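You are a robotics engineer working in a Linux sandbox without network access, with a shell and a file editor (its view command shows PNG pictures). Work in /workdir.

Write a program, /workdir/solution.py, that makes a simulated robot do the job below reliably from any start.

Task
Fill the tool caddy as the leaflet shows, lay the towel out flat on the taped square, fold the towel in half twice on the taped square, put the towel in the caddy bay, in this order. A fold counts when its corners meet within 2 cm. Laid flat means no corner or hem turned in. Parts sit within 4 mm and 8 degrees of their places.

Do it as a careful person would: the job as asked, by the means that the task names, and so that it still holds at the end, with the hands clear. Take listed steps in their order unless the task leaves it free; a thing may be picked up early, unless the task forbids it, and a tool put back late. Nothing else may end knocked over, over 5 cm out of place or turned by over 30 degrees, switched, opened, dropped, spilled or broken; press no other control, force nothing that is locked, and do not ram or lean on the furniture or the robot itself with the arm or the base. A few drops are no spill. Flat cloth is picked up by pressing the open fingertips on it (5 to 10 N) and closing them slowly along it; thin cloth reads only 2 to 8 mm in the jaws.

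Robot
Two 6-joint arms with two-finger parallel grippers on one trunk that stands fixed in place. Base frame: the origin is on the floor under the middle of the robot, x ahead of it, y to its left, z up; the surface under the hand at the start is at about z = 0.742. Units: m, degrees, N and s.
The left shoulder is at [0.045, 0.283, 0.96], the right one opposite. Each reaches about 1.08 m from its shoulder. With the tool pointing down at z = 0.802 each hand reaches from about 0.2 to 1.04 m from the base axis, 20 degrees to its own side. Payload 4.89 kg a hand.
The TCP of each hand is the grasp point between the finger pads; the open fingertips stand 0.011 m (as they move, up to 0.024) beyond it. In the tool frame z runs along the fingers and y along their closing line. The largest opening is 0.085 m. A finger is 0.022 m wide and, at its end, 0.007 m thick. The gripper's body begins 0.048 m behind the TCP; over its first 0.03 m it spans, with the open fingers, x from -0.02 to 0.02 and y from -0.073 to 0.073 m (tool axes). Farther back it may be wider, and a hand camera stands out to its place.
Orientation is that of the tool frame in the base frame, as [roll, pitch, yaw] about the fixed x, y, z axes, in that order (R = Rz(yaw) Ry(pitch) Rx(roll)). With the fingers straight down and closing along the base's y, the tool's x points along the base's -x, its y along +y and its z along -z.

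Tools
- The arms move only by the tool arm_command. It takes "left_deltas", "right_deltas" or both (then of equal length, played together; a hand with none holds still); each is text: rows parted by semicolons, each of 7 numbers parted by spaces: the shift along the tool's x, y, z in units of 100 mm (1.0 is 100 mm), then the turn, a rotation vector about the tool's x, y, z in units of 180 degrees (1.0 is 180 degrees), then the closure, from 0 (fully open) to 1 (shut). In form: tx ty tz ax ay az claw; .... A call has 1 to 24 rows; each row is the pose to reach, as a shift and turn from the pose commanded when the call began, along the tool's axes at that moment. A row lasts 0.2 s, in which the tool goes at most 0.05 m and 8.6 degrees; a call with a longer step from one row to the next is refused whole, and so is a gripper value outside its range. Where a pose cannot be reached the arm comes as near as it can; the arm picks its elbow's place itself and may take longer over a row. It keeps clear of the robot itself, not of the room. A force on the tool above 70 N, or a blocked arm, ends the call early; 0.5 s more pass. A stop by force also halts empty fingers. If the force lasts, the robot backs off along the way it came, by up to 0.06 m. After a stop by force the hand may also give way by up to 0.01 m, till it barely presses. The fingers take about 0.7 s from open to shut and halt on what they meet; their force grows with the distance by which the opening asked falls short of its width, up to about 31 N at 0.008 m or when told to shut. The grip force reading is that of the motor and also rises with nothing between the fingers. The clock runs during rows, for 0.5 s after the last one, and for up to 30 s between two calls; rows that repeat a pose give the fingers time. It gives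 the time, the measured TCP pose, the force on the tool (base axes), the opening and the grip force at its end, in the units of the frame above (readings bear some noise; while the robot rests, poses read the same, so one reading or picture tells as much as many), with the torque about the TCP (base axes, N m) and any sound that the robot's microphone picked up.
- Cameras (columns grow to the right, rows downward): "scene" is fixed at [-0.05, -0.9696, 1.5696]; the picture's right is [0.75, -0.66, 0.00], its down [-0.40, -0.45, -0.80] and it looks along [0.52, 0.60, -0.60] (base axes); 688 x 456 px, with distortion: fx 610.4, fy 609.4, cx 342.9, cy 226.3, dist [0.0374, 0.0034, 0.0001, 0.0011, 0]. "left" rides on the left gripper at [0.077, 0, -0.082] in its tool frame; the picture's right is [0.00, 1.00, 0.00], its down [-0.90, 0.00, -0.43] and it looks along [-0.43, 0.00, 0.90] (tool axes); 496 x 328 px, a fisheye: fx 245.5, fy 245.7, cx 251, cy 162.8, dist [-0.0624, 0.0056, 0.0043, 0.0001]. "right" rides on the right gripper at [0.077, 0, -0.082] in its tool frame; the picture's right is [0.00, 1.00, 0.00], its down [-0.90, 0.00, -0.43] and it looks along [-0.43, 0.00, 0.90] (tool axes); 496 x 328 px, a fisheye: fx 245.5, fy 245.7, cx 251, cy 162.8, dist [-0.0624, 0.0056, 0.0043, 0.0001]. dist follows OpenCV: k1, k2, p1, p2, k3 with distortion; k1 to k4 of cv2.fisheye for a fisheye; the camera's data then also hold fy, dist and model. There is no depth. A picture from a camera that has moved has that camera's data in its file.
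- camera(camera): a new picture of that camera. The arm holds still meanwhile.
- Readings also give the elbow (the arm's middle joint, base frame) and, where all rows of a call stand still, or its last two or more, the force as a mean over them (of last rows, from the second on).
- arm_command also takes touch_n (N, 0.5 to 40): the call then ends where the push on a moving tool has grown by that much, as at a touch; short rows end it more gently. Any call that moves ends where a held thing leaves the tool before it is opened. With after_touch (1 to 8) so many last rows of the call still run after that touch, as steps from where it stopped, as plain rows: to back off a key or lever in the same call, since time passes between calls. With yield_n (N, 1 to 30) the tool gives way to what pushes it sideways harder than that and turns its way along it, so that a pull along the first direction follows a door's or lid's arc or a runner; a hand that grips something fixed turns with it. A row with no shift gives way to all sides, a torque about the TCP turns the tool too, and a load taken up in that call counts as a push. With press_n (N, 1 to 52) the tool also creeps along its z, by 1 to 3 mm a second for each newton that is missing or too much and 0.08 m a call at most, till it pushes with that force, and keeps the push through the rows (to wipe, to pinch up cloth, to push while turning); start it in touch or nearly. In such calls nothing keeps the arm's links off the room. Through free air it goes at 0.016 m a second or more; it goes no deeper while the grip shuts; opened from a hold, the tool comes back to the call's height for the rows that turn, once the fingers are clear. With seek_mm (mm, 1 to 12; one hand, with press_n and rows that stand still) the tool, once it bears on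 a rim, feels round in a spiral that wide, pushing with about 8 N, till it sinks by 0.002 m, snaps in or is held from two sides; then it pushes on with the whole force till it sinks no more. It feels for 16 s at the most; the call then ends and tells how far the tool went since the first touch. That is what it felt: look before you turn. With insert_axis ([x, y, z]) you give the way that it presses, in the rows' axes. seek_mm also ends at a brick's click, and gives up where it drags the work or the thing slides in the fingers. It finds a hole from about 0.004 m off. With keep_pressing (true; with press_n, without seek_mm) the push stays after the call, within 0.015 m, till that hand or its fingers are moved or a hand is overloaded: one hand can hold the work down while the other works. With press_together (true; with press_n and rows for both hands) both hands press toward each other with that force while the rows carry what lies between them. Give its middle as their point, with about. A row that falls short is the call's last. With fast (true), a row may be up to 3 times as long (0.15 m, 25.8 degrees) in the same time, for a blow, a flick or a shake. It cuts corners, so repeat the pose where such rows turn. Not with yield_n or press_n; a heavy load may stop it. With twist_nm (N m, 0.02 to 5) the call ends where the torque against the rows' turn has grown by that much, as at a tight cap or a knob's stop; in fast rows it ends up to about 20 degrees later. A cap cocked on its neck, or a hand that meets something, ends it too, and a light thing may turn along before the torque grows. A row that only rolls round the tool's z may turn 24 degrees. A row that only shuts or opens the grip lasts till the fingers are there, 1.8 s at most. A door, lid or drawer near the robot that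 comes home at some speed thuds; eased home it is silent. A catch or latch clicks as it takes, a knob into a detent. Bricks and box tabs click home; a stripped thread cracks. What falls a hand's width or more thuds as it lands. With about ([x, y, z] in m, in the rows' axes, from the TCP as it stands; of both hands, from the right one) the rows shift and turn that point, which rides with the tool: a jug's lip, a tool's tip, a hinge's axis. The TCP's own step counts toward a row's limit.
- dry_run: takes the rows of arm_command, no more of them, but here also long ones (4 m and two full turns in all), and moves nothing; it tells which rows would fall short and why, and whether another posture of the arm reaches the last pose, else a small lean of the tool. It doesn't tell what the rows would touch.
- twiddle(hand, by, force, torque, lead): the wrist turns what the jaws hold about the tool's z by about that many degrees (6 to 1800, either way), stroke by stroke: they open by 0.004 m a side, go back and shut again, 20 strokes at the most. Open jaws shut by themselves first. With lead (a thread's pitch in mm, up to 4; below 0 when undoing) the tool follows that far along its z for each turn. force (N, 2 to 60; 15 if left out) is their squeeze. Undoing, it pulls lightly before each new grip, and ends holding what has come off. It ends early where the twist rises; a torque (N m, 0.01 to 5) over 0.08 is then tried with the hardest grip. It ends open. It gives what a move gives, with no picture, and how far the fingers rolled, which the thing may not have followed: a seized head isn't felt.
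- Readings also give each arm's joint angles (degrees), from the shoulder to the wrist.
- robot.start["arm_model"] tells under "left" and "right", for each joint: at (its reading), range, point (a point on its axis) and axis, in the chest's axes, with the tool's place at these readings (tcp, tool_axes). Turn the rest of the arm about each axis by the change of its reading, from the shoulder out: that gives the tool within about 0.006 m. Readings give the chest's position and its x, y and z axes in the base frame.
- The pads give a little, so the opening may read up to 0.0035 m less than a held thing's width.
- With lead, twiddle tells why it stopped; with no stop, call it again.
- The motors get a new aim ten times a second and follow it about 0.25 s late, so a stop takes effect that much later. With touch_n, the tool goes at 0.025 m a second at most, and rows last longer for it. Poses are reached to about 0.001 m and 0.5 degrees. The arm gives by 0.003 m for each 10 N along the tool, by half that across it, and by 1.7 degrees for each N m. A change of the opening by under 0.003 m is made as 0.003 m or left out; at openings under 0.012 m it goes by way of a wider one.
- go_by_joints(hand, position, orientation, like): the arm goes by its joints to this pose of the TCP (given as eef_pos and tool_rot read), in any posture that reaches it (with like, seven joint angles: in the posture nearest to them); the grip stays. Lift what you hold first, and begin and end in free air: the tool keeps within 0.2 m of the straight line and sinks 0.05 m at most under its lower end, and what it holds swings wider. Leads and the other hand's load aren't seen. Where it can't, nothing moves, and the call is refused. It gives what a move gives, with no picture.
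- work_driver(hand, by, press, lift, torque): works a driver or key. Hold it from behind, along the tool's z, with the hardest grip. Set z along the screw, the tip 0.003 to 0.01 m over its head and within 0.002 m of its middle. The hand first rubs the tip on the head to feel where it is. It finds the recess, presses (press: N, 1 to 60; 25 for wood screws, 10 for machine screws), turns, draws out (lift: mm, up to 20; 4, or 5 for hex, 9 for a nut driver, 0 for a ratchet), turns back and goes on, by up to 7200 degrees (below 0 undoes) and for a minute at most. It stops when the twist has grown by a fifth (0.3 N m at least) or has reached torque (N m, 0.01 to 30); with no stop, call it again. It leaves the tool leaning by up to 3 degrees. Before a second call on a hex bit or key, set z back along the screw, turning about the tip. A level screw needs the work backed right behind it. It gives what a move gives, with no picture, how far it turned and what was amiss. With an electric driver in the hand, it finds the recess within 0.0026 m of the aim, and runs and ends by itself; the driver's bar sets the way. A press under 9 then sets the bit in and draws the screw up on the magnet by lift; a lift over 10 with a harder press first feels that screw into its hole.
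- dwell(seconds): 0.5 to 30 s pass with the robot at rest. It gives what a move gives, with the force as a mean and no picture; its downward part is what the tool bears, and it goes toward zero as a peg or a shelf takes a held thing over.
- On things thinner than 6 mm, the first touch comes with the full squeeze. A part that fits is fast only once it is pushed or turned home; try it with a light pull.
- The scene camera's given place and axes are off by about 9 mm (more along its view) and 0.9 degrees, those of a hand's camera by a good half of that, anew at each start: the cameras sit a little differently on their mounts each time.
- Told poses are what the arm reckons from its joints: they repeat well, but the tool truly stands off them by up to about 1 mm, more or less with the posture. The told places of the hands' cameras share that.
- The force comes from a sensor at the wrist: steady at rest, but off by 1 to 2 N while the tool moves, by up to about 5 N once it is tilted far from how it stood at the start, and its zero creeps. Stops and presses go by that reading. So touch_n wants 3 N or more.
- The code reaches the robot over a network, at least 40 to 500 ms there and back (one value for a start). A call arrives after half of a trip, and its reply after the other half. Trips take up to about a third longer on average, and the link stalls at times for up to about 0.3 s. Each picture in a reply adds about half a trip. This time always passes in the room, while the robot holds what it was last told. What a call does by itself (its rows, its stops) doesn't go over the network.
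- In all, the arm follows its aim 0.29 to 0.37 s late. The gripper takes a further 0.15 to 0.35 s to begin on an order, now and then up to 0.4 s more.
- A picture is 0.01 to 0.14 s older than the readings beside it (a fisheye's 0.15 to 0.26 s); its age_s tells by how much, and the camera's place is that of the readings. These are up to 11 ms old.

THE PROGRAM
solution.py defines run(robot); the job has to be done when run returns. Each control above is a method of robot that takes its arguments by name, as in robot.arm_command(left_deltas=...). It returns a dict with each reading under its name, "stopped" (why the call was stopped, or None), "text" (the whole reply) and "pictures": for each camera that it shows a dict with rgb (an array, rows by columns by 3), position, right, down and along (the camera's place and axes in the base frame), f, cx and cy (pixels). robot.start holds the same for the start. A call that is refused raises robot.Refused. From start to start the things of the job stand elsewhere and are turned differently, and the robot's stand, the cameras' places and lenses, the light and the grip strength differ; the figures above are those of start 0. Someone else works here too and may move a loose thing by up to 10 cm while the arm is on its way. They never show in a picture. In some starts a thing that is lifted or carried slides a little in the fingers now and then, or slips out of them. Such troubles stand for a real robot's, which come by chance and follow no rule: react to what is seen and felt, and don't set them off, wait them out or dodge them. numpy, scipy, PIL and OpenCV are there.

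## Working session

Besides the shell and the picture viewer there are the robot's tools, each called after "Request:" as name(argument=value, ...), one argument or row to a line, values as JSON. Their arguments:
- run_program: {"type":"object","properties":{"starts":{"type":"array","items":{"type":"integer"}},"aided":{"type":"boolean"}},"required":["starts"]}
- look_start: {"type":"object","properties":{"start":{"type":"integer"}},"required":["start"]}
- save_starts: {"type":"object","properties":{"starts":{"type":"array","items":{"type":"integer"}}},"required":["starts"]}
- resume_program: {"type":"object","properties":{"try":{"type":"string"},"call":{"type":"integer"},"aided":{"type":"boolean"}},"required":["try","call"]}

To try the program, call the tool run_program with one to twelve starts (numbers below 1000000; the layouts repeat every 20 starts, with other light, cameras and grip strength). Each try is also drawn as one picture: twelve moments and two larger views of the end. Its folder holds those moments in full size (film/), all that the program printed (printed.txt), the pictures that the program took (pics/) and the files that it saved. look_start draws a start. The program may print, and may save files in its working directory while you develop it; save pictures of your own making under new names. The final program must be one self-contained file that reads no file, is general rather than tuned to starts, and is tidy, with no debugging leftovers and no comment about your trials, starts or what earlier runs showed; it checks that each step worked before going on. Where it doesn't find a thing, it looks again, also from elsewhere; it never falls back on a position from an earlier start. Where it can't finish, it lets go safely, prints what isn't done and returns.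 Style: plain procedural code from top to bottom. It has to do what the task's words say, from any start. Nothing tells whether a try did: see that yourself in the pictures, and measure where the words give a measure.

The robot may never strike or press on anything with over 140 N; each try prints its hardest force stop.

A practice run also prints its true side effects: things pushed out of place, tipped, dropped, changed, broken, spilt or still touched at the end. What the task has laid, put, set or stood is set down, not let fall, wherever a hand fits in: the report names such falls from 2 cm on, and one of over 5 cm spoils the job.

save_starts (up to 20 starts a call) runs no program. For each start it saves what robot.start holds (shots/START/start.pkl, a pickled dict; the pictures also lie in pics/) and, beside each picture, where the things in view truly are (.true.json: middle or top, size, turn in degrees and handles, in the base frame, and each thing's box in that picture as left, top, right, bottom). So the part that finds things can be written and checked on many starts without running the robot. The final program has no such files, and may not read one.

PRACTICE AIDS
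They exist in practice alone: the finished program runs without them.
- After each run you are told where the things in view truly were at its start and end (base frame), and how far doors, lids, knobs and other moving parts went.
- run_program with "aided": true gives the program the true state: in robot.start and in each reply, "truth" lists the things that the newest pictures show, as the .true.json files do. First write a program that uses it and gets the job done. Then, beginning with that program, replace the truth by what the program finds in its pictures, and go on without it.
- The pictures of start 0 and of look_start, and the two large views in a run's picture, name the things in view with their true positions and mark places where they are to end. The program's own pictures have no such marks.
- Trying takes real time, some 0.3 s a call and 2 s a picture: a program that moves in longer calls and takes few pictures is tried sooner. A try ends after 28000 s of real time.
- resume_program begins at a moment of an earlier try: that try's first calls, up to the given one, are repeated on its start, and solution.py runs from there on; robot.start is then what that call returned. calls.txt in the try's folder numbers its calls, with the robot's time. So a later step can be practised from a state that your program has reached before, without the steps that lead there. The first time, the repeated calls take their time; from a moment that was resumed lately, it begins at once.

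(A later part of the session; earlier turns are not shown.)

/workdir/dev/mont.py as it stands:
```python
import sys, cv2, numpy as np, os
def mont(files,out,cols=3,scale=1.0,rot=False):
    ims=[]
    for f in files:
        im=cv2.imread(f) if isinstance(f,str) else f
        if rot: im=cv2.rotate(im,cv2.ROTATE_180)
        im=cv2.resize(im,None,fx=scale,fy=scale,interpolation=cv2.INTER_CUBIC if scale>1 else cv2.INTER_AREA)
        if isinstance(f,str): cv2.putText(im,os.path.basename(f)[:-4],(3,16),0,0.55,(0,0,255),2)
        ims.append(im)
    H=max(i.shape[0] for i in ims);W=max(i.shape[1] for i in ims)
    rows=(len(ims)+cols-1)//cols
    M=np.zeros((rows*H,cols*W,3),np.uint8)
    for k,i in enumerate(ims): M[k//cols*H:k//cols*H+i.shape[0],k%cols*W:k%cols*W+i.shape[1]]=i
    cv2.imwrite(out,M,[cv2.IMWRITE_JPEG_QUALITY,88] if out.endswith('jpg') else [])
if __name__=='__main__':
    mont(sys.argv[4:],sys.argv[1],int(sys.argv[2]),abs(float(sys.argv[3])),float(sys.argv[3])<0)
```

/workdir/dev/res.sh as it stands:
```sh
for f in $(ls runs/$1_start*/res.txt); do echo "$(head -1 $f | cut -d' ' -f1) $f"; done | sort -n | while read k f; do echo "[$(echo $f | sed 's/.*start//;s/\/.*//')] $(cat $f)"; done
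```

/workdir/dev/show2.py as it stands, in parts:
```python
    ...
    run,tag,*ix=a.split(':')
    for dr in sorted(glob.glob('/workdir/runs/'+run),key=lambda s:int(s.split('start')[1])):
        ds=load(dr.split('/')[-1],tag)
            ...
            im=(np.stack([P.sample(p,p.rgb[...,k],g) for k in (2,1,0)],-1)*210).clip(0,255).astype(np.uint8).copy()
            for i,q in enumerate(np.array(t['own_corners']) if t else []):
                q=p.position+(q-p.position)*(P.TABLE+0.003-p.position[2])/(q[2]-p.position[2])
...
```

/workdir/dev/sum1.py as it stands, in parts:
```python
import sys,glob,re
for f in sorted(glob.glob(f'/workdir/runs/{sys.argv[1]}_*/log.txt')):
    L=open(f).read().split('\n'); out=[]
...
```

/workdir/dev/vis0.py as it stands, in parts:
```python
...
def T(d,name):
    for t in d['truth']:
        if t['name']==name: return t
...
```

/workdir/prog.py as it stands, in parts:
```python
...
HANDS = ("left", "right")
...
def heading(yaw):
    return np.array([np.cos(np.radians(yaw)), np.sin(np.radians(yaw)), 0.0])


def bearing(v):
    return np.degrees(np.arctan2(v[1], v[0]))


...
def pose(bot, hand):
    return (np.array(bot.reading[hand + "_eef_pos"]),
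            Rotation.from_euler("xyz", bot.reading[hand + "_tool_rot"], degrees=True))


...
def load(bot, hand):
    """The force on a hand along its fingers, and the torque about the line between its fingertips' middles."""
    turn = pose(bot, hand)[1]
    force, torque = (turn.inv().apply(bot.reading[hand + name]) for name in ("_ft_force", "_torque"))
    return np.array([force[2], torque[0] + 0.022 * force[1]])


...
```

```bash
cd /workdir; bash dev/res.sh 042 | cut -c1-170; python3 dev/show2.py 0.14 6 260 '042*:twice:-1' '042*:bay'
```

```text
[262] 0 loosen True 0.031 stack 0.06 0.055
lay True 01:281 12:349 23:294 03:353 z[1,15,1,1] open 0.99 top 15 g[27,27]
  ONCE [11,12,9] [-6,-3,1] slid [1,0] at [2,-16] g[36,45] [-14,-8] [-5,0] [-14,-9] [-2,-3]
  TWICE [6,-23,12] [37,6,10] [12,10,9] S 42 slid 1 g[33,36] [-8,-12] lean4
[272] 1 loosen False 0.031 stack 0.05 0.05
lay True 01:290 12:353 23:292 03:349 z[1,5,1,2] open 0.98 top 11 g[28,28]
  ONCE [15,-10,0] [-12,-6,3] slid [0,0] at [11,-12] g[28,36] [-1,-2] [1,0] [1,-1] [1,-1]
  TWICE [-10,-23,1] [-5,3,19] [-25,4,11] S 32 slid 2 g[40,32] [-1,-5] lean0
  BAY   [21,-34,10] [22,-17,16] [-1,-15,26] S 40 centre [-23,-20] g[48]
[277] 2 loosen True 0.034 stack 0.075 0.06
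lay True 01:291 12:350 23:292 03:345 z[1,1,2,2] open 0.98 top 10 g[27,27]
  ONCE [-5,-7,2] [-9,-5,1] slid [-1,2] at [3,-30] g[32,41] [-1,1] [0,-1] [1,1] [0,-1]
FAILED Spoiled('the towel is not where it was seen')
[261] 3 loosen False 0.034 stack 0.06 0.055
lay True 01:291 12:354 23:293 03:350 z[2,1,1,2] open 0.98 top 11 g[28,24]
  ONCE [-4,-13,2] [-14,-8,2] slid [0,1] at [0,-27] g[28,20] [2,1] [2,-1] [1,0] [2,-1]
FAILED Spoiled('the towel is not where it was seen')
[260] 4 loosen True 0.031 stack 0.05 0.05
lay False 01:229 12:284 23:254 03:303 z[1,1,1,1] open 0.82 top 29 g[23,40]
lay True 01:294 12:355 23:290 03:349 z[1,1,1,3] open 1.00 top 11 g[33,40]
  ONCE [1,-9,2] [-13,1,3] slid [0,2] at [7,-10] g[23,50] [2,1] [-1,-1] [1,0] [1,-1]
  TWICE [-6,-1,2] [0,15,13] [-28,17,31] S 44 slid -1 g[36,40] [1,-1] lean0
[263] 5 loosen False 0.031 stack 0.075 0.06
lay True 01:287 12:351 23:294 03:349 z[1,1,1,3] open 0.98 top 10 g[29,29]
  ONCE [11,-9,0] [-6,-6,3] slid [1,0] at [10,-8] g[32,32] [1,0] [-1,-2] [1,0] [0,-2]
  TWICE [-9,-22,1] [2,3,20] [-19,7,16] S 33 slid 4 g[29,32] [-2,7] lean3
  BAY   [-20,-26,5] [-2,-3,20] [-28,-7,29] S 37 centre [-12,-7] g[116]
[266] 6 loosen True 0.034 stack 0.06 0.055
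lay False 01:267 12:314 23:286 03:348 z[1,10,1,2] open 0.93 top 38 g[33,29]
lay True 01:292 12:355 23:296 03:350 z[1,1,1,2] open 1.00 top 11 g[35,29]
  ONCE [-8,-7,2] [-4,-6,1] slid [-1,1] at [2,-18] g[24,24] [1,-1] [0,1] [1,-1] [0,0]
FAILED Spoiled('the towel is not where it was seen')
[273] 7 loosen False 0.034 stack 0.05 0.05
lay True 01:288 12:352 23:293 03:350 z[1,1,1,2] open 0.99 top 9 g[24,24]
  ONCE [15,-11,0] [-12,-7,1] slid [0,1] at [11,-12] g[41,36] [2,0] [-2,0] [3,-3] [0,-1]
  TWICE [-11,-26,1] [-11,-20,17] [-28,-6,21] S 34 slid 6 g[41,32] [0,-1] lean0
  BAY   [19,-23,7] [13,-26,25] [-12,-14,36] S 43 centre [-3,-10] g[52]
[270] 8 loosen True 0.031 stack 0.075 0.06
lay True 01:288 12:349 23:292 03:349 z[1,3,2,1] open 0.98 top 10 g[24,24]
  ONCE [-10,-9,2] [-12,-8,2] slid [-1,0] at [10,-13] g[28,24] [-1,-4] [-1,2] [0,-3] [0,0]
  TWICE [-9,8,3] [-18,5,23] [-163,98,3] S 190 slid -1 g[28,28] [1,1] lean1
[267] 9 loosen False 0.031 stack 0.06 0.055
lay False 01:214 12:330 23:282 03:250 z[1,1,1,1] open 0.74 top 24 g[26,35]
lay False 01:225 12:343 23:283 03:240 z[1,1,1,1] open 0.76 top 33 g[32,32]
lay False 01:275 12:312 23:275 03:316 z[6,1,1,1] open 0.91 top 25 g[35,29]
lay True 01:294 12:346 23:283 03:348 z[4,1,5,1] open 0.98 top 15 g[29,29]
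  ONCE [8,-8,1] [-13,11,1] slid [9,1] at [5,11] g[26,29] [-2,12] [2,-1] [0,7] [2,-1]
  TWICE [-12,-9,2] [-10,29,25] [-17,13,34] S 44 slid 2 g[45,58] [2,3] lean0
[264] 10 loosen True 0.034 stack 0.05 0.05
lay True 01:288 12:349 23:292 03:350 z[2,1,1,2] open 0.98 top 10 g[29,29]
  ONCE [17,-9,1] [-7,-4,3] slid [-1,4] at [11,-11] g[24,24] [-1,-1] [-1,-1] [0,-2] [-1,-1]
  TWICE [-9,-24,1] [-3,-7,17] [-156,60,17] S 169 slid 0 g[36,29] [1,-2] lean0
[275] 11 loosen False 0.034 stack 0.075 0.06
lay True 01:289 12:349 23:293 03:349 z[1,1,1,2] open 0.98 top 9 g[23,29]
  ONCE [18,-11,0] [-7,-5,4] slid [0,1] at [9,-11] g[29,32] [-2,-1] [-1,2] [0,1] [1,0]
  TWICE [-8,-22,1] [-7,-13,17] [-20,-9,15] S 26 slid 2 g[43,32] [2,-1] lean0
  BAY   [30,-14,5] [30,-10,11] [16,-15,17] S 33 centre [-3,5] g[52]
```

View /workdir/v/a.png

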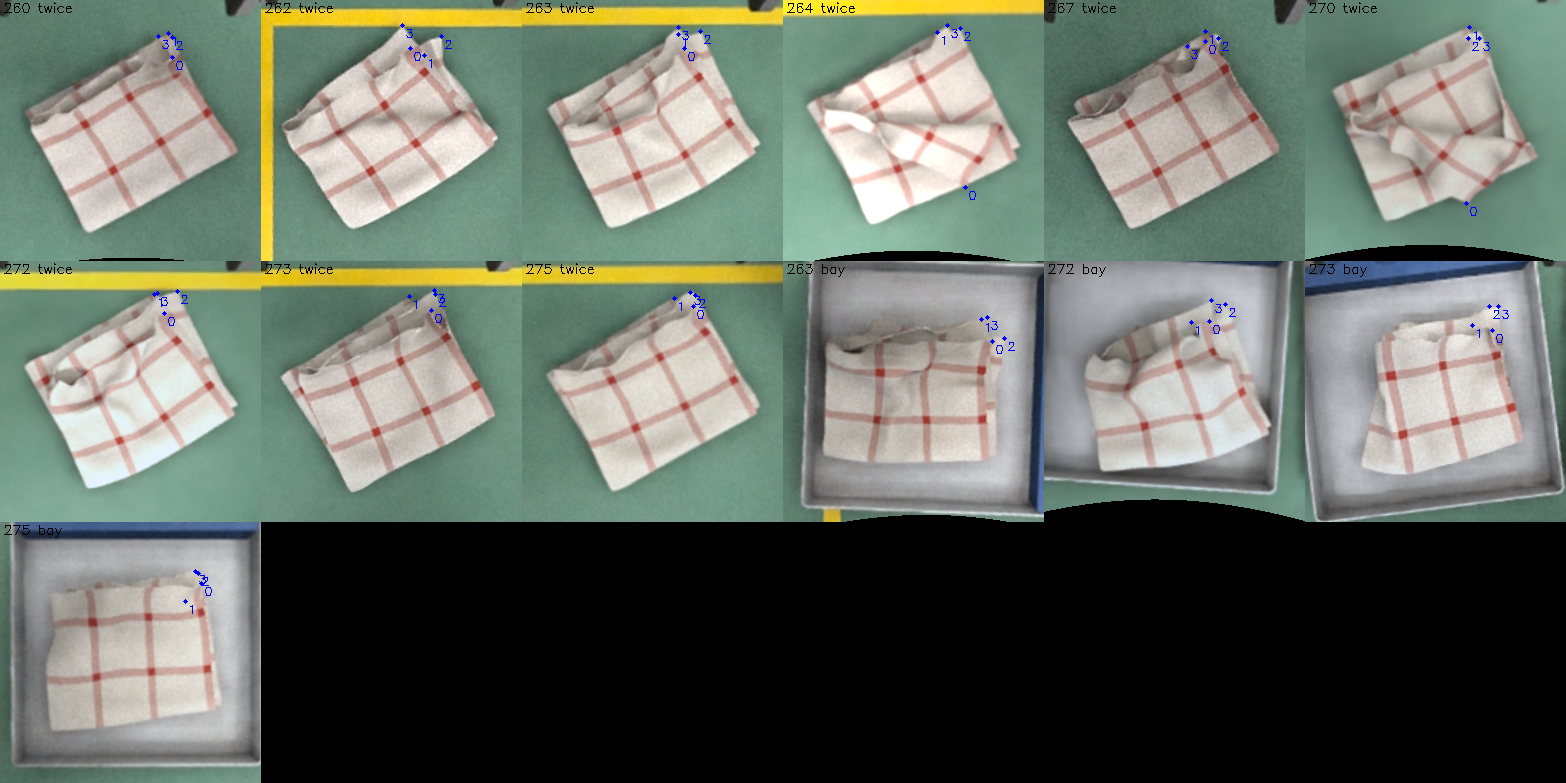

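```bash
cd /workdir/dev; cat > o4.py <<'E'
from off import *
from prog import *
import re
def mm(v): return str(np.round(np.array(v)*1000).astype(int).tolist()).replace(' ','')
for dr in sorted(glob.glob('/workdir/runs/'+sys.argv[1]+'*')):
    fs=sorted(glob.glob(dr+'/p*right_sight*.pkl'))[:2]
    on=glob.glob(dr+'/p*once.pkl')
    if len(fs)<2 or not on: continue
    ds=[pickle.load(open(f,'rb')) for f in fs+on]
    Kb,Kn,Ko=[np.array(T(d,'towel')['own_corners']) for d in ds]
    L=open(dr+'/log.txt').read().split('\n'); j=[k for k,l in enumerate(L) if 'left once' in l][0]
    i=[k for k,l in enumerate(L[:j]) if ' carry ' in l][-1]
    ps=[np.array(eval(x)) for x in re.findall(r'[lr] (\[[^\]]*\])',L[i])]
    way=bearing(Kn[1]-Kn[0])-90; u=heading(way); v=heading(way+90); f=lambda a:mm([a@u,a@v])
    r=ds[1]['r']; tp=[np.array(r[h+'_eef_pos'])+0.024*Rot.from_euler('xyz',r[h+'_tool_rot'],degrees=True).apply(Z) for h in HANDS]
    print(dr[-3:],'way %.0f'%way,'held corner-tip',f(Kn[2]-tp[0]),f(Kn[3]-tp[1]),'tcp-free',f(ps[0]-Kn[1]),f(ps[1]-Kn[0]),'corner-tcp',f(Ko[2]-ps[0]),f(Ko[3]-ps[1]),'bottom',f(Ko[1]-Kn[1]),f(Ko[0]-Kn[0]),'hem %d'%(1000*np.linalg.norm(Ko[2]-Ko[3])))
E
python3 o4.py 042; cd ..; python3 dev/show2.py 0.19 6 300 '042*:once:-1'
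```

```text
260 way -60 held corner-tip [2,24] [10,-29] tcp-free [-44,-35] [-45,34] corner-tcp [45,27] [33,-34] bottom [0,0] [2,-1] hem 286
261 way -60 held corner-tip [10,28] [10,-33] tcp-free [-45,-35] [-46,33] corner-tcp [41,23] [33,-42] bottom [0,0] [1,-1] hem 287
262 way -53 held corner-tip [9,30] [11,-36] tcp-free [-44,-15] [-44,35] corner-tcp [56,27] [37,-37] bottom [1,1] [0,0] hem 291
263 way -59 held corner-tip [9,28] [7,-33] tcp-free [-44,-31] [-45,30] corner-tcp [56,22] [39,-36] bottom [1,1] [0,0] hem 288
264 way -59 held corner-tip [12,23] [7,-33] tcp-free [-46,-31] [-44,32] corner-tcp [62,22] [42,-37] bottom [-1,1] [4,0] hem 286
266 way -62 held corner-tip [2,35] [3,-33] tcp-free [-45,-34] [-44,32] corner-tcp [35,29] [41,-38] bottom [-1,2] [1,0] hem 292
267 way -57 held corner-tip [13,31] [0,-22] tcp-free [-38,-35] [-45,33] corner-tcp [55,27] [33,-21] bottom [9,1] [1,0] hem 275
270 way -58 held corner-tip [10,25] [3,-35] tcp-free [-46,-30] [-44,31] corner-tcp [35,23] [32,-39] bottom [-1,2] [0,0] hem 289
272 way -59 held corner-tip [11,25] [7,-33] tcp-free [-45,-31] [-45,30] corner-tcp [60,20] [33,-36] bottom [0,0] [0,0] hem 287
273 way -59 held corner-tip [9,27] [6,-34] tcp-free [-48,-33] [-46,31] corner-tcp [63,21] [34,-38] bottom [0,0] [1,-1] hem 287
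275 way -59 held corner-tip [8,28] [8,-31] tcp-free [-43,-33] [-44,31] corner-tcp [61,22] [38,-36] bottom [0,0] [1,0] hem 286
277 way -60 held corner-tip [9,28] [3,-29] tcp-free [-44,-36] [-44,35] corner-tcp [37,28] [37,-40] bottom [-1,0] [2,0] hem 290
```

View /workdir/v/a.png

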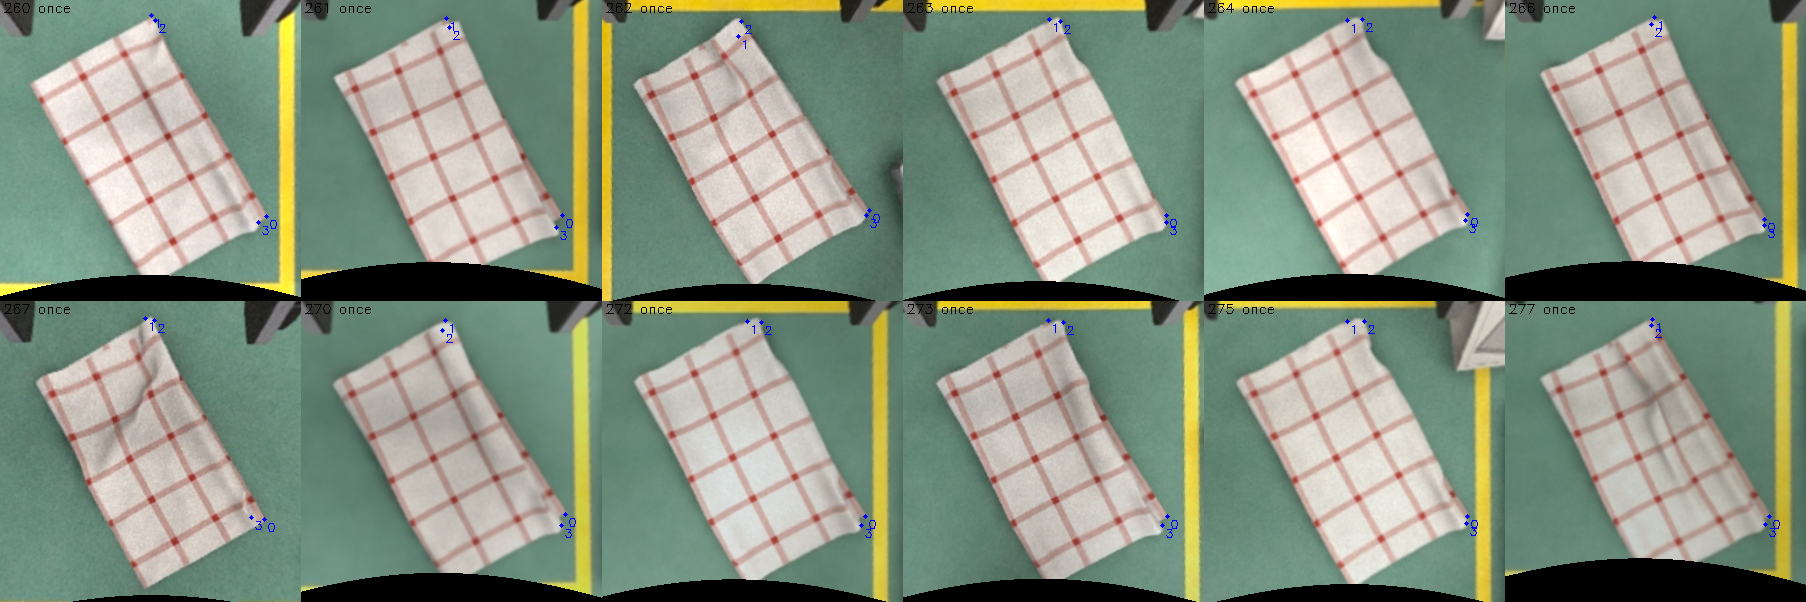

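```bash
cd /workdir && wc -l prog.py && sed -n 655,1060p prog.py
```

```text
1062 prog.py
            ((-0.13, 0.02, 1.06), 0, 8))]
        if min(len(sighting[1]) for sighting in sightings) > 60:
            mount, square, misfit = fit_mount(sightings, square)
            if misfit < 0.6:
                bot.mount["left"], bot.square = mount, square
                return
    raise Unfinished("the taped square was not found")


# ---------------------------------------------------------------- seeing the towel

def towel_outline(pic, region, z, caddy=None):
    """The outline, anticlockwise, of the red-checked thing within a region (place, size) at the height z; or None."""
    ground = grid(*region, CELL, z)
    cloth = sample(pic, (pic.white + pic.red) * pic.free, ground) > 0.5
    if caddy is not None:
        for rim in (TABLE, BLOCK_TOP):
            hiding = pic.position + (ground - pic.position) * (rim - pic.position[2]) / (z - pic.position[2])
            cloth &= ~within(relative(caddy, hiding.reshape(-1, 3)), (CADDY_MIDDLE, 0), np.add(CADDY_SIZE, 0.008)).reshape(cloth.shape)
    count, labels = cv2.connectedComponents(cv2.morphologyEx(cloth.astype(np.uint8), cv2.MORPH_OPEN, np.ones((3, 3))))
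    checks = np.bincount(labels.ravel(), sample(pic, pic.red, ground).ravel(), count)[1:] * CELL ** 2
    if count < 2 or checks.max() < 2e-5:
        return None
    rim = max(cv2.findContours((labels == checks.argmax() + 1).astype(np.uint8), cv2.RETR_EXTERNAL, cv2.CHAIN_APPROX_NONE)[0], key=len)
    return resampled(ground[rim[:, 0, 1], rim[:, 0, 0]])


def fit_sides(outline, yaw=0.0):
    """The corners of the four-sided figure that fits an outline, anticlockwise from the near right one as seen along yaw."""
    yaw = nearest(cv2.minAreaRect(outline[:, :2].astype(np.float32))[2], yaw, 90)
    own = relative((0, 0, yaw), outline)[:, :2]
    own = (own - own.min(axis=0)) / np.ptp(own, axis=0) - 0.5
    lines = []
    for axis, sign in ((0, -1), (1, -1), (0, 1), (1, 1)):
        side = outline[(sign * own[:, axis] > abs(own[:, 1 - axis])) & (abs(own[:, 1 - axis]) < 0.42), :2]
        dx, dy, x, y = cv2.fitLine(side.astype(np.float32), cv2.DIST_L1, 0, 1e-4, 1e-4).ravel()
        lines.append([dy, -dx, dx * y - dy * x])
    corners = np.cross(lines, np.roll(lines, -1, axis=0))
    return np.c_[corners[:, :2] / corners[:, 2:], np.full(4, TABLE)]


def resampled(outline):
    """The outline smoothed, with its points CELL apart."""
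    ring = gaussian_filter1d(outline, 1.0, axis=0, mode="wrap")
    ring = np.r_[ring, ring[:1]]
    run = np.r_[0, np.linalg.norm(np.diff(ring, axis=0), axis=1).cumsum()]
    return np.array([np.interp(np.arange(0, run[-1], CELL), run, v) for v in ring.T]).T


def find_corners(outline):
    """The points of an outline that may be the towel's own corners, in the outline's order.

    Each has its tip, its inward bearing, its place on the outline, how much of the tip is missing, and a score.
    """
    before, after = (np.roll(outline, k, axis=0) - outline for k in (16, -16))
    angles = np.degrees(np.arctan2(np.cross(after, before)[:, 2], np.sum(after * before, axis=1))) % 360
    corners = []
    for i in np.flatnonzero((angles < 150) & (angles == minimum_filter1d(angles, 29, mode="wrap"))):
        arms = [np.take(outline, i + side * np.arange(7, 23), axis=0, mode="wrap") for side in (-1, 1)]
        ways = [unit(arm[8:].mean(axis=0) - arm[:8].mean(axis=0)) for arm in arms]
        bend = sum(np.cross(arm - arm.mean(axis=0), way)[:, 2].std() for arm, way in zip(arms, ways))
        angle = (bearing(ways[0]) - bearing(ways[1])) % 360
        back = np.linalg.lstsq(np.c_[ways[0], -ways[1]], arms[1].mean(axis=0) - arms[0].mean(axis=0), rcond=None)[0]
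        blunt = np.linalg.norm(arms[0].mean(axis=0) + back[0] * ways[0] - outline, axis=1).min()
        corners.append(SimpleNamespace(tip=outline[i], inward=bearing(ways[1]) + angle / 2, index=i, blunt=blunt,
                                       score=1 - abs(angle - 88) / 60 - bend / 0.004 - min(blunt, 0.012) / 0.03))
    return corners


def find_hem(outline):
    """The two corners, one for each hand, that are most likely the ends of one free hem facing away from the robot."""
    best = SimpleNamespace(score=-np.inf)
    for first, second in permutations(find_corners(outline), 2):
        count = (second.index - first.index) % len(outline)
        hem = np.take(outline, first.index + np.arange(count + 1), axis=0, mode="wrap")[:, :2].astype(np.float32)
        hull = cv2.convexHull(hem)
        notch = max(cv2.pointPolygonTest(hull, tuple(map(float, p)), True) for p in hem[::3])
        facing = np.sin(np.radians(bearing(second.tip - first.tip)))
        score = (first.score + second.score + min(facing, 0.5) - notch / 0.03
                 - max(0.23 - count * CELL, count * CELL - 0.30, 0) / 0.06
                 - max(0.17 - np.linalg.norm(second.tip - first.tip), 0) / 0.02)
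        if score > best.score:
            best = SimpleNamespace(ends={"right": first, "left": second}, length=count * CELL, score=score)
    return best


def hem_grips(outline, hem, inset):
    """For each hand, the point of the hem that lies inset from its end, and the bearing of the hem's outside there."""
    grips = {}
    for hand, side in SIDES.items():
        stretch = np.take(outline, hem.ends[hand].index - side * int(inset / CELL) + np.arange(-12, 13), axis=0, mode="wrap")
        grips[hand] = level(stretch.mean(axis=0), TABLE), bearing(stretch[13:].mean(axis=0) - stretch[:12].mean(axis=0)) - 90
    return grips


def lies_flat(bot, outline):
    """Whether the towel lies on the square at its full size, lengthwise, with all four corners whole."""
    corners = fit_sides(outline)
    missing = max(np.linalg.norm(outline - corner, axis=1).min() for corner in corners)
    return (cv2.contourArea(outline[:, :2].astype(np.float32)) > np.prod(TOWEL) and missing < 0.012
            and np.linalg.norm(corners[1] - corners[0]) > np.mean(TOWEL)
            and within(relative(bot.square, corners), (0, 0), (SQUARE - TAPE,) * 2).all())


def still_there(bot, hand, outline, point):
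    """Whether a hand's camera sees the towel's edge where the outline has it, around a point."""
    pic = look(bot, hand)
    outward = np.cross(np.roll(outline, -3, axis=0) - np.roll(outline, 3, axis=0), Z) / (6 * CELL)
    near = np.linalg.norm(outline - point, axis=1) < 0.06
    inside, outside = (outline[near] + side * 0.008 * outward[near] for side in (-1, 1))
    free = sample(pic, pic.free, inside) * sample(pic, pic.free, outside) > 0.5
    cloth = pic.white + pic.red
    return np.sum((sample(pic, cloth, inside) > sample(pic, cloth, outside) + 0.4)[free]) > 0.5 * free.sum()


def sight_corner(bot, hand, expected, inward):
    """The place of the towel's corner that lies on the table near expected, as a hand's camera sees it; or None."""
    outline = towel_outline(look(bot, hand), ((*expected[:2], 0), (0.5, 0.5)), TABLE + 0.002)
    corners = [corner for corner in ([] if outline is None else find_corners(outline))
               if abs(nearest(corner.inward - inward, 0)) < 25 and np.linalg.norm(corner.tip - expected) < 0.06]
    return level(max(corners, key=lambda corner: corner.score).tip, TABLE) if corners else None


def park_right(bot):
    """Draws the right hand back toward the robot, then aside."""
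    here, turn = pose(bot, "right")
    rest = np.array([0.40, bot.square[1] - 0.58, 1.02])
    if np.linalg.norm(here - rest) > 0.03:
        high = level(here, max(here[2], 0.92))
        back = np.array([min(here[0], max(0.45, bot.square[0] - 0.05)), here[1], high[2]])
        travel(bot, {"right": [(high, leaned("right", high, turn)), (back, down(45)), (rest, down(45), OPEN)]})


def view_towel(bot, middle, height):
    """The towel's outline as seen from above a point; or None."""
    park_right(bot)
    pic = look_from(bot, "left", level(middle, TABLE + height), 0, -12, OPEN)
    return towel_outline(pic, ((*middle[:2], 0), (0.7, 0.7)), TABLE + 0.002, bot.caddy)


def find_towel(bot, around, height):
    """The towel's outline as seen from straight above it. Looks where it is expected, then all over the square."""
    for shift in ((0, 0, 0), None, (-0.12, -0.12, 0), (0.12, 0.12, 0), (0.12, -0.12, 0), (-0.12, 0.12, 0)):
        middle = around if shift is None or not any(shift) else placed(bot.square, shift)
        outline = view_towel(bot, middle, height if shift == (0, 0, 0) else 0.46)
        for _ in range(3):
            if outline is None:
                break
            seen = (outline.min(axis=0) + outline.max(axis=0)) / 2
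            if np.linalg.norm((seen - middle)[:2]) < 0.035:
                return outline
            middle, outline = seen, view_towel(bot, seen, height)
    raise Unfinished("the towel was not found")


# ---------------------------------------------------------------- handling cloth

def tips(hand, point, yaw, opening=0.0, both=False, splay=0.0):
    """The waypoint that has the fingertips on either side of point, leaned no more than the reach demands.

    With both, the hand leans only in the way that keeps both fingertips at one height.
    With splay, it leans that much toward its camera's side to begin with.
    """
    def stretch(turn):
        return arm_stretch(hand, point - 0.022 * turn.apply(Z), turn)

    axis = heading(yaw + 90) if both else heading(bearing(point - [0.06, 0.42 * SIDES[hand], 0]) + 90)
    for angle in range(46):
        turn = min((Rotation.from_rotvec(side * angle * axis, degrees=True) * down(yaw, splay) for side in (1, -1)), key=stretch)
        if stretch(turn) < 0.80:
            break
    low = 0.011 * abs(turn.apply(X)[2]) + (opening / 2 + 0.007) * abs(turn.apply(Y)[2])
    return point - finger_length(opening) * turn.apply(Z) + low * Z, turn, opening


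def fingertips(bot, hand):
    tcp, turn = pose(bot, hand)
    return tcp + finger_length(gap(bot, hand)) * turn.apply(Z)


def rise(bot, hands, height):
    """Lifts the hands straight up till their fingertips are that far over the table."""
    ways = {}
    for hand in hands:
        tcp, turn = pose(bot, hand)
        tcp[2] = max(tcp[2], TABLE + height + 0.024)
        ways[hand] = [(tcp, leaned(hand, tcp, turn, 0.812))]
    travel(bot, ways, step=0.03)


def load(bot, hand):
    """The force on a hand along its fingers, and the torque about the line between its fingertips' middles."""
    turn = pose(bot, hand)[1]
    force, torque = (turn.inv().apply(bot.reading[hand + name]) for name in ("_ft_force", "_torque"))
    return np.array([force[2], torque[0] + 0.022 * force[1]])


def press_evenly(bot, hands, span):
    """Presses the open fingertips down, rolling each hand until both of them bear."""
    idle = {hand: load(bot, hand) for hand in hands}
    rolls = dict.fromkeys(hands, 0.0)
    for _ in range(7):
        move(bot, {hand: [(None, pose(bot, hand)[1] * Rotation.from_euler("x", rolls[hand], degrees=True))]
                   for hand in hands}, hold=2, press_n=PRESS)
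        for hand in hands:
            force, torque = load(bot, hand) - idle[hand]
            uneven = np.clip(torque / (max(-force, 4.0) * span / 2), -1, 1)
            if abs(uneven) < 0.5:
                rolls[hand] = 0.0
            else:
                rolls[hand] = np.clip(2 * rolls[hand], -1.6, 1.6) if uneven * rolls[hand] > 0 else 0.4 * uneven
        if not any(rolls.values()):
            return


def pinch_spot(grip, bite):
    """The point between the open fingertips for pinching an edge, and their opening."""
    opening = bite + 0.016
    return grip.point - (bite - opening / 2) * heading(grip.out), opening


def hover(bot, grips, bite):
    """Brings the open fingers over the edge points to be pinched."""
    rise(bot, grips, 0.10)
    ways = {}
    for hand, grip in grips.items():
        point, opening = pinch_spot(grip, bite)
        ways[hand] = [tips(hand, level(point, 0.90 if hand == "right" else 0.85), grip.yaw, opening, False, grip.splay),
                      tips(hand, point + 0.05 * Z, grip.yaw, opening, True, grip.splay)]
    travel(bot, ways, hold=2)


def pinch(bot, grips, bite):
    """Presses the hovering fingers on both sides of an edge and closes them, the one on the cloth keeping its place."""
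    ways = {}
    for hand, grip in grips.items():
        point, opening = pinch_spot(grip, bite)
        ways[hand] = [tips(hand, point + z * Z, grip.yaw, opening, True, grip.splay) for z in (0.03, 0.012, 0.005, 0.003)]
    move(bot, ways, hold=3)
    press_evenly(bot, grips, opening + 0.007)
    shares = [*zip(np.linspace(0.15, 0.85, 5), np.linspace(opening, 0.02, 6)[1:]), (1.0, 0.0)]
    move(bot, {hand: [(pose(bot, hand)[0] - share * (opening / 2 - 0.005) * heading(grip.out), None, width)
                      for share, width in shares] for hand, grip in grips.items()}, hold=4, press_n=PRESS)
    bot.reading = bot.robot.dwell(seconds=1.0)


def take_edge(bot, outline, grips, bite):
    """Pinches the towel's edge, once the hands' cameras have shown that it has not been moved."""
    hover(bot, grips, bite)
    if not all(still_there(bot, hand, outline, grip.point) for hand, grip in grips.items()):
        raise Spoiled("the towel is not where it was seen")
    pinch(bot, grips, bite)


def carry(bot, ways, **how):
    """A move with the towel in the hands, which has to keep it there."""
    move(bot, ways, **how)
    if bot.reading["stopped"] and "touch_n" not in how or min(gap(bot, hand) for hand in ways) < 0.0007:
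        raise Spoiled("the towel slipped from the fingers")


def edge_grips(ends, facing, insets, splay=0):
    """Grips for both hands on the edge between ends; facing is 1 where it faces away from the robot, else -1."""
    line = bearing(ends["left"] - ends["right"])
    return {hand: SimpleNamespace(point=level(ends[hand] - side * insets[hand] * heading(line), TABLE), out=line - 90 * facing,
                                  side=side * facing, yaw=line - 90 - 90 * side, splay=splay) for hand, side in SIDES.items()}


def held_width(bot):
    return np.linalg.norm(fingertips(bot, "left") - fingertips(bot, "right"))


def hold_poses(grips, stations):
    """Waypoints for the hands that hold one edge. A station is (its middle, the bearing of its outside, their distance)."""
    return {hand: [tips(hand, middle + grip.side * width / 2 * heading(out + 90), grip.yaw + out - grip.out, splay=grip.splay)
                   for middle, out, width in stations] for hand, grip in grips.items()}


def let_go_of_edge(bot, grips, pull):
    """Opens the hands with a last pull, so that the pinched edge springs open and sinks down without a pleat."""
    move(bot, {hand: [(pose(bot, hand)[0] + pull, None, 0.05)] for hand in grips}, hold=3)
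    rise(bot, grips, 0.07)


# ---------------------------------------------------------------- the towel's steps

def spread(bot, outline, hem, middle):
    """Lifts the towel by one hem, pulls that taut and lays the towel out around middle."""
    grips = {hand: SimpleNamespace(point=point, out=out, yaw=out - 90 * SIDES[hand], side=SIDES[hand], splay=0)
             for hand, (point, out) in hem_grips(outline, hem, INSET).items()}
    take_edge(bot, outline, grips, BITE)
    carry(bot, {hand: [(pose(bot, hand)[0] + 0.06 * Z, leaned(hand, pose(bot, hand)[0] + 0.06 * Z, pose(bot, hand)[1], 0.812))]
                for hand in HANDS}, step=0.03)
    high = np.array([max(middle[0] - 0.20, 0.30), middle[1], TABLE + 0.36])
    end = level(middle + (TOWEL[0] / 2 - 0.052) * X, TABLE + 0.025)
    carry(bot, hold_poses(grips, [(high, 0, hem.length - 2 * INSET - 0.025)]), step=0.04, hold=1)
    carry(bot, hold_poses(grips, [(high, 0, TOWEL[0] - 2 * INSET)]), step=0.002, touch_n=3)
    width = held_width(bot) - 0.005
    way = high + 0.03 * X - 0.06 * Z, end - 0.07 * X + 0.035 * Z, end
    carry(bot, hold_poses(grips, [(point, 0, width) for point in way]), step=0.03)
    let_go_of_edge(bot, grips, 0.025 * X)


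def sight_free_hem(bot, middle, out):
    """The middle of the hem that lies on the table ahead of the hands, and the bearing of its outside."""
    half = {hand: side * TOWEL[1] / 2 * heading(out + 90) for hand, side in SIDES.items()}
    ends = {hand: sight_corner(bot, hand, middle + half[hand], out - 135 * side) for hand, side in SIDES.items()}
    if ends["left"] is None or ends["right"] is None:
        return next((ends[hand] - half[hand] for hand in HANDS if ends[hand] is not None), middle), out
    return (ends["left"] + ends["right"]) / 2, bearing(ends["left"] - ends["right"]) - 90


def lay_flat(bot):
    """Spreads the towel until it lies flat on the square, and returns its outline."""
    middle = placed(bot.square, [0, 0.03, TABLE])
    outline = find_towel(bot, middle - [0.07, 0.09, 0], 0.35)
    for _ in range(6):
        if lies_flat(bot, outline):
            return outline
        spread(bot, outline, find_hem(outline), middle)
        outline = find_towel(bot, middle, 0.45)
    raise Unfinished("the towel could not be laid flat")


def folding_spot(bot):
    """Where the once folded towel is to lie: on the square, in easy reach and clear of the caddy."""
    x, y = bot.square[:2]
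    rim = placed(bot.caddy, rectangle(CADDY_SIZE, 0.0)[0] + CADDY_MIDDLE * X)[:, 1].max()
    return np.array([np.clip(0.58, x - 0.035, x + 0.035), np.clip(rim + 0.22, y - 0.035, y + 0.05), TABLE])


def fold_first(bot, outline):
    """Lifts the flat towel by its far hem, lays its lower half down backward and brings the hem onto the free one."""
    corners = fit_sides(outline)
    grips = edge_grips({"left": corners[2], "right": corners[1]}, 1, dict.fromkeys(HANDS, INSET))
    take_edge(bot, outline, grips, BITE)
    width, held = held_width(bot) + 0.002, level(fingertips(bot, "left") + fingertips(bot, "right"), 2 * TABLE) / 2
    first, out = grips["left"].out, SPINE - 90
    hem = folding_spot(bot) + TOWEL[0] / 4 * heading(out)

    def stations(point, out, *steps):
        return [(point + ahead * heading(out) + height * Z, out, width) for ahead, height in steps]

    carry(bot, hold_poses(grips, stations(held, first, (-0.01, 0.07), (-0.115, 0.275)) + stations(hem, (first + out) / 2, (0, 0.375))
                          + stations(hem, out, (DRAG, 0.375))), step=0.035, hold=3)
    carry(bot, hold_poses(grips, stations(hem, out, (DRAG, 0.335), (-0.045, 0.285), (-0.125, 0.245), (-0.24, 0.14))), step=0.025, hold=3)
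    hem, out = sight_free_hem(bot, hem, out)
    carry(bot, hold_poses(grips, stations(hem, out, (-0.13, 0.125))), step=0.02, hold=3)
    hem, out = sight_free_hem(bot, hem, out)
    carry(bot, hold_poses(grips, stations(hem, out + LAND[1], *[(x - LAND[0], z) for x, z in ((-0.046, 0.10), (-0.028, 0.075), (-0.013, 0.05), (0, 0.025))])),
          step=0.015)
    let_go_of_edge(bot, grips, 0.025 * heading(out))


def fold_second(bot, outline):
    """Turns the near end of the once folded towel over onto its far end."""
    corners = fit_sides(outline, SPINE)
    grips = edge_grips({"left": corners[3], "right": corners[0]}, -1, END_INSETS, SPLAY)
    take_edge(bot, outline, grips, END_BITE)
    ahead = unit(corners[1] - corners[0])
    aside = {hand: (fingertips(bot, hand) - corners[0]) @ np.cross(Z, ahead) * np.cross(Z, ahead) for hand in HANDS}

    def way(target, *steps):
        return {hand: [tips(hand, target + aside[hand] + x * ahead + z * Z, grip.yaw, splay=SPLAY) for x, z in steps]
                for hand, grip in grips.items()}

    carry(bot, way(corners[1], (-0.245, 0.035), (-0.21, 0.075), (-0.16, 0.095), (-0.11, 0.09)), step=0.025, hold=3)
    seen = sight_corner(bot, "right", corners[1], bearing(ahead) + 135)
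    carry(bot, way(corners[1] if seen is None else seen, (-FLAP - 0.03, 0.068), (-FLAP - 0.016, 0.045), (-FLAP, DROP)), step=0.015)
    sweep(bot, ahead)
    rise(bot, HANDS, 0.07)


def sweep(bot, ahead):
    if LOOSEN:
        move(bot, {hand: [(None, None, 0.015)] for hand in HANDS}, hold=2)
    move(bot, {hand: [(pose(bot, hand)[0] + x * ahead, None, opening) for x, opening in ((0.03, 0.06), (0.05, 0.06))] for hand in HANDS}, step=0.01)


def stow(bot, outline):
    """Lifts the folded towel by its four hems and lays it into the bay."""
    corners = fit_sides(outline, SPINE)
    first = bearing(corners[2] - corners[1]) - 90
    grips = {"left": SimpleNamespace(point=corners[1] + STACK_INSET * heading(first + 90), out=first, side=0, splay=0, yaw=first - 90)}
    take_edge(bot, outline, grips, STACK_BITE)
    tip, length = fingertips(bot, "left"), TOWEL[1] / 2
    hang, out = length - STACK_BITE, nearest(bot.caddy[2], first - 30, 90)
    bay = placed(bot.caddy, [BAY_MIDDLE, 0, BAY_FLOOR]) - (TOWEL[0] / 4 - STACK_INSET) * heading(out + 90)
    foot = bay - (length / 2 + 0.005) * heading(out)
    carry(bot, hold_poses(grips, [(tip + 0.05 * Z - 0.01 * heading(first), first, 0),
                                  (tip + hang * (Z - 0.6 * heading(first)), first, 0),
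                                  (tip + (hang + 0.07) * Z - 0.6 * hang * heading(first), first, 0),
                                  (foot + (hang + 0.07) * Z, out, 0)]), step=0.025, hold=3)
    end = bay + (length / 2 - STACK_BITE - 0.005) * heading(out) + 0.025 * Z
    carry(bot, hold_poses(grips, [(foot + (hang + 0.01) * Z, out, 0),
                                  (foot + hang * (0.55 * heading(out) + 0.75 * Z), out, 0), (end, out, 0)]), step=0.015)
    let_go_of_edge(bot, grips, 0.02 * heading(out))


def start(robot):
    return SimpleNamespace(robot=robot, reading=robot.start, gain={}, opening={hand: OPEN for hand in HANDS},
                           mount={hand: np.zeros(6) for hand in HANDS})


def run(robot):
    bot = start(robot)
```

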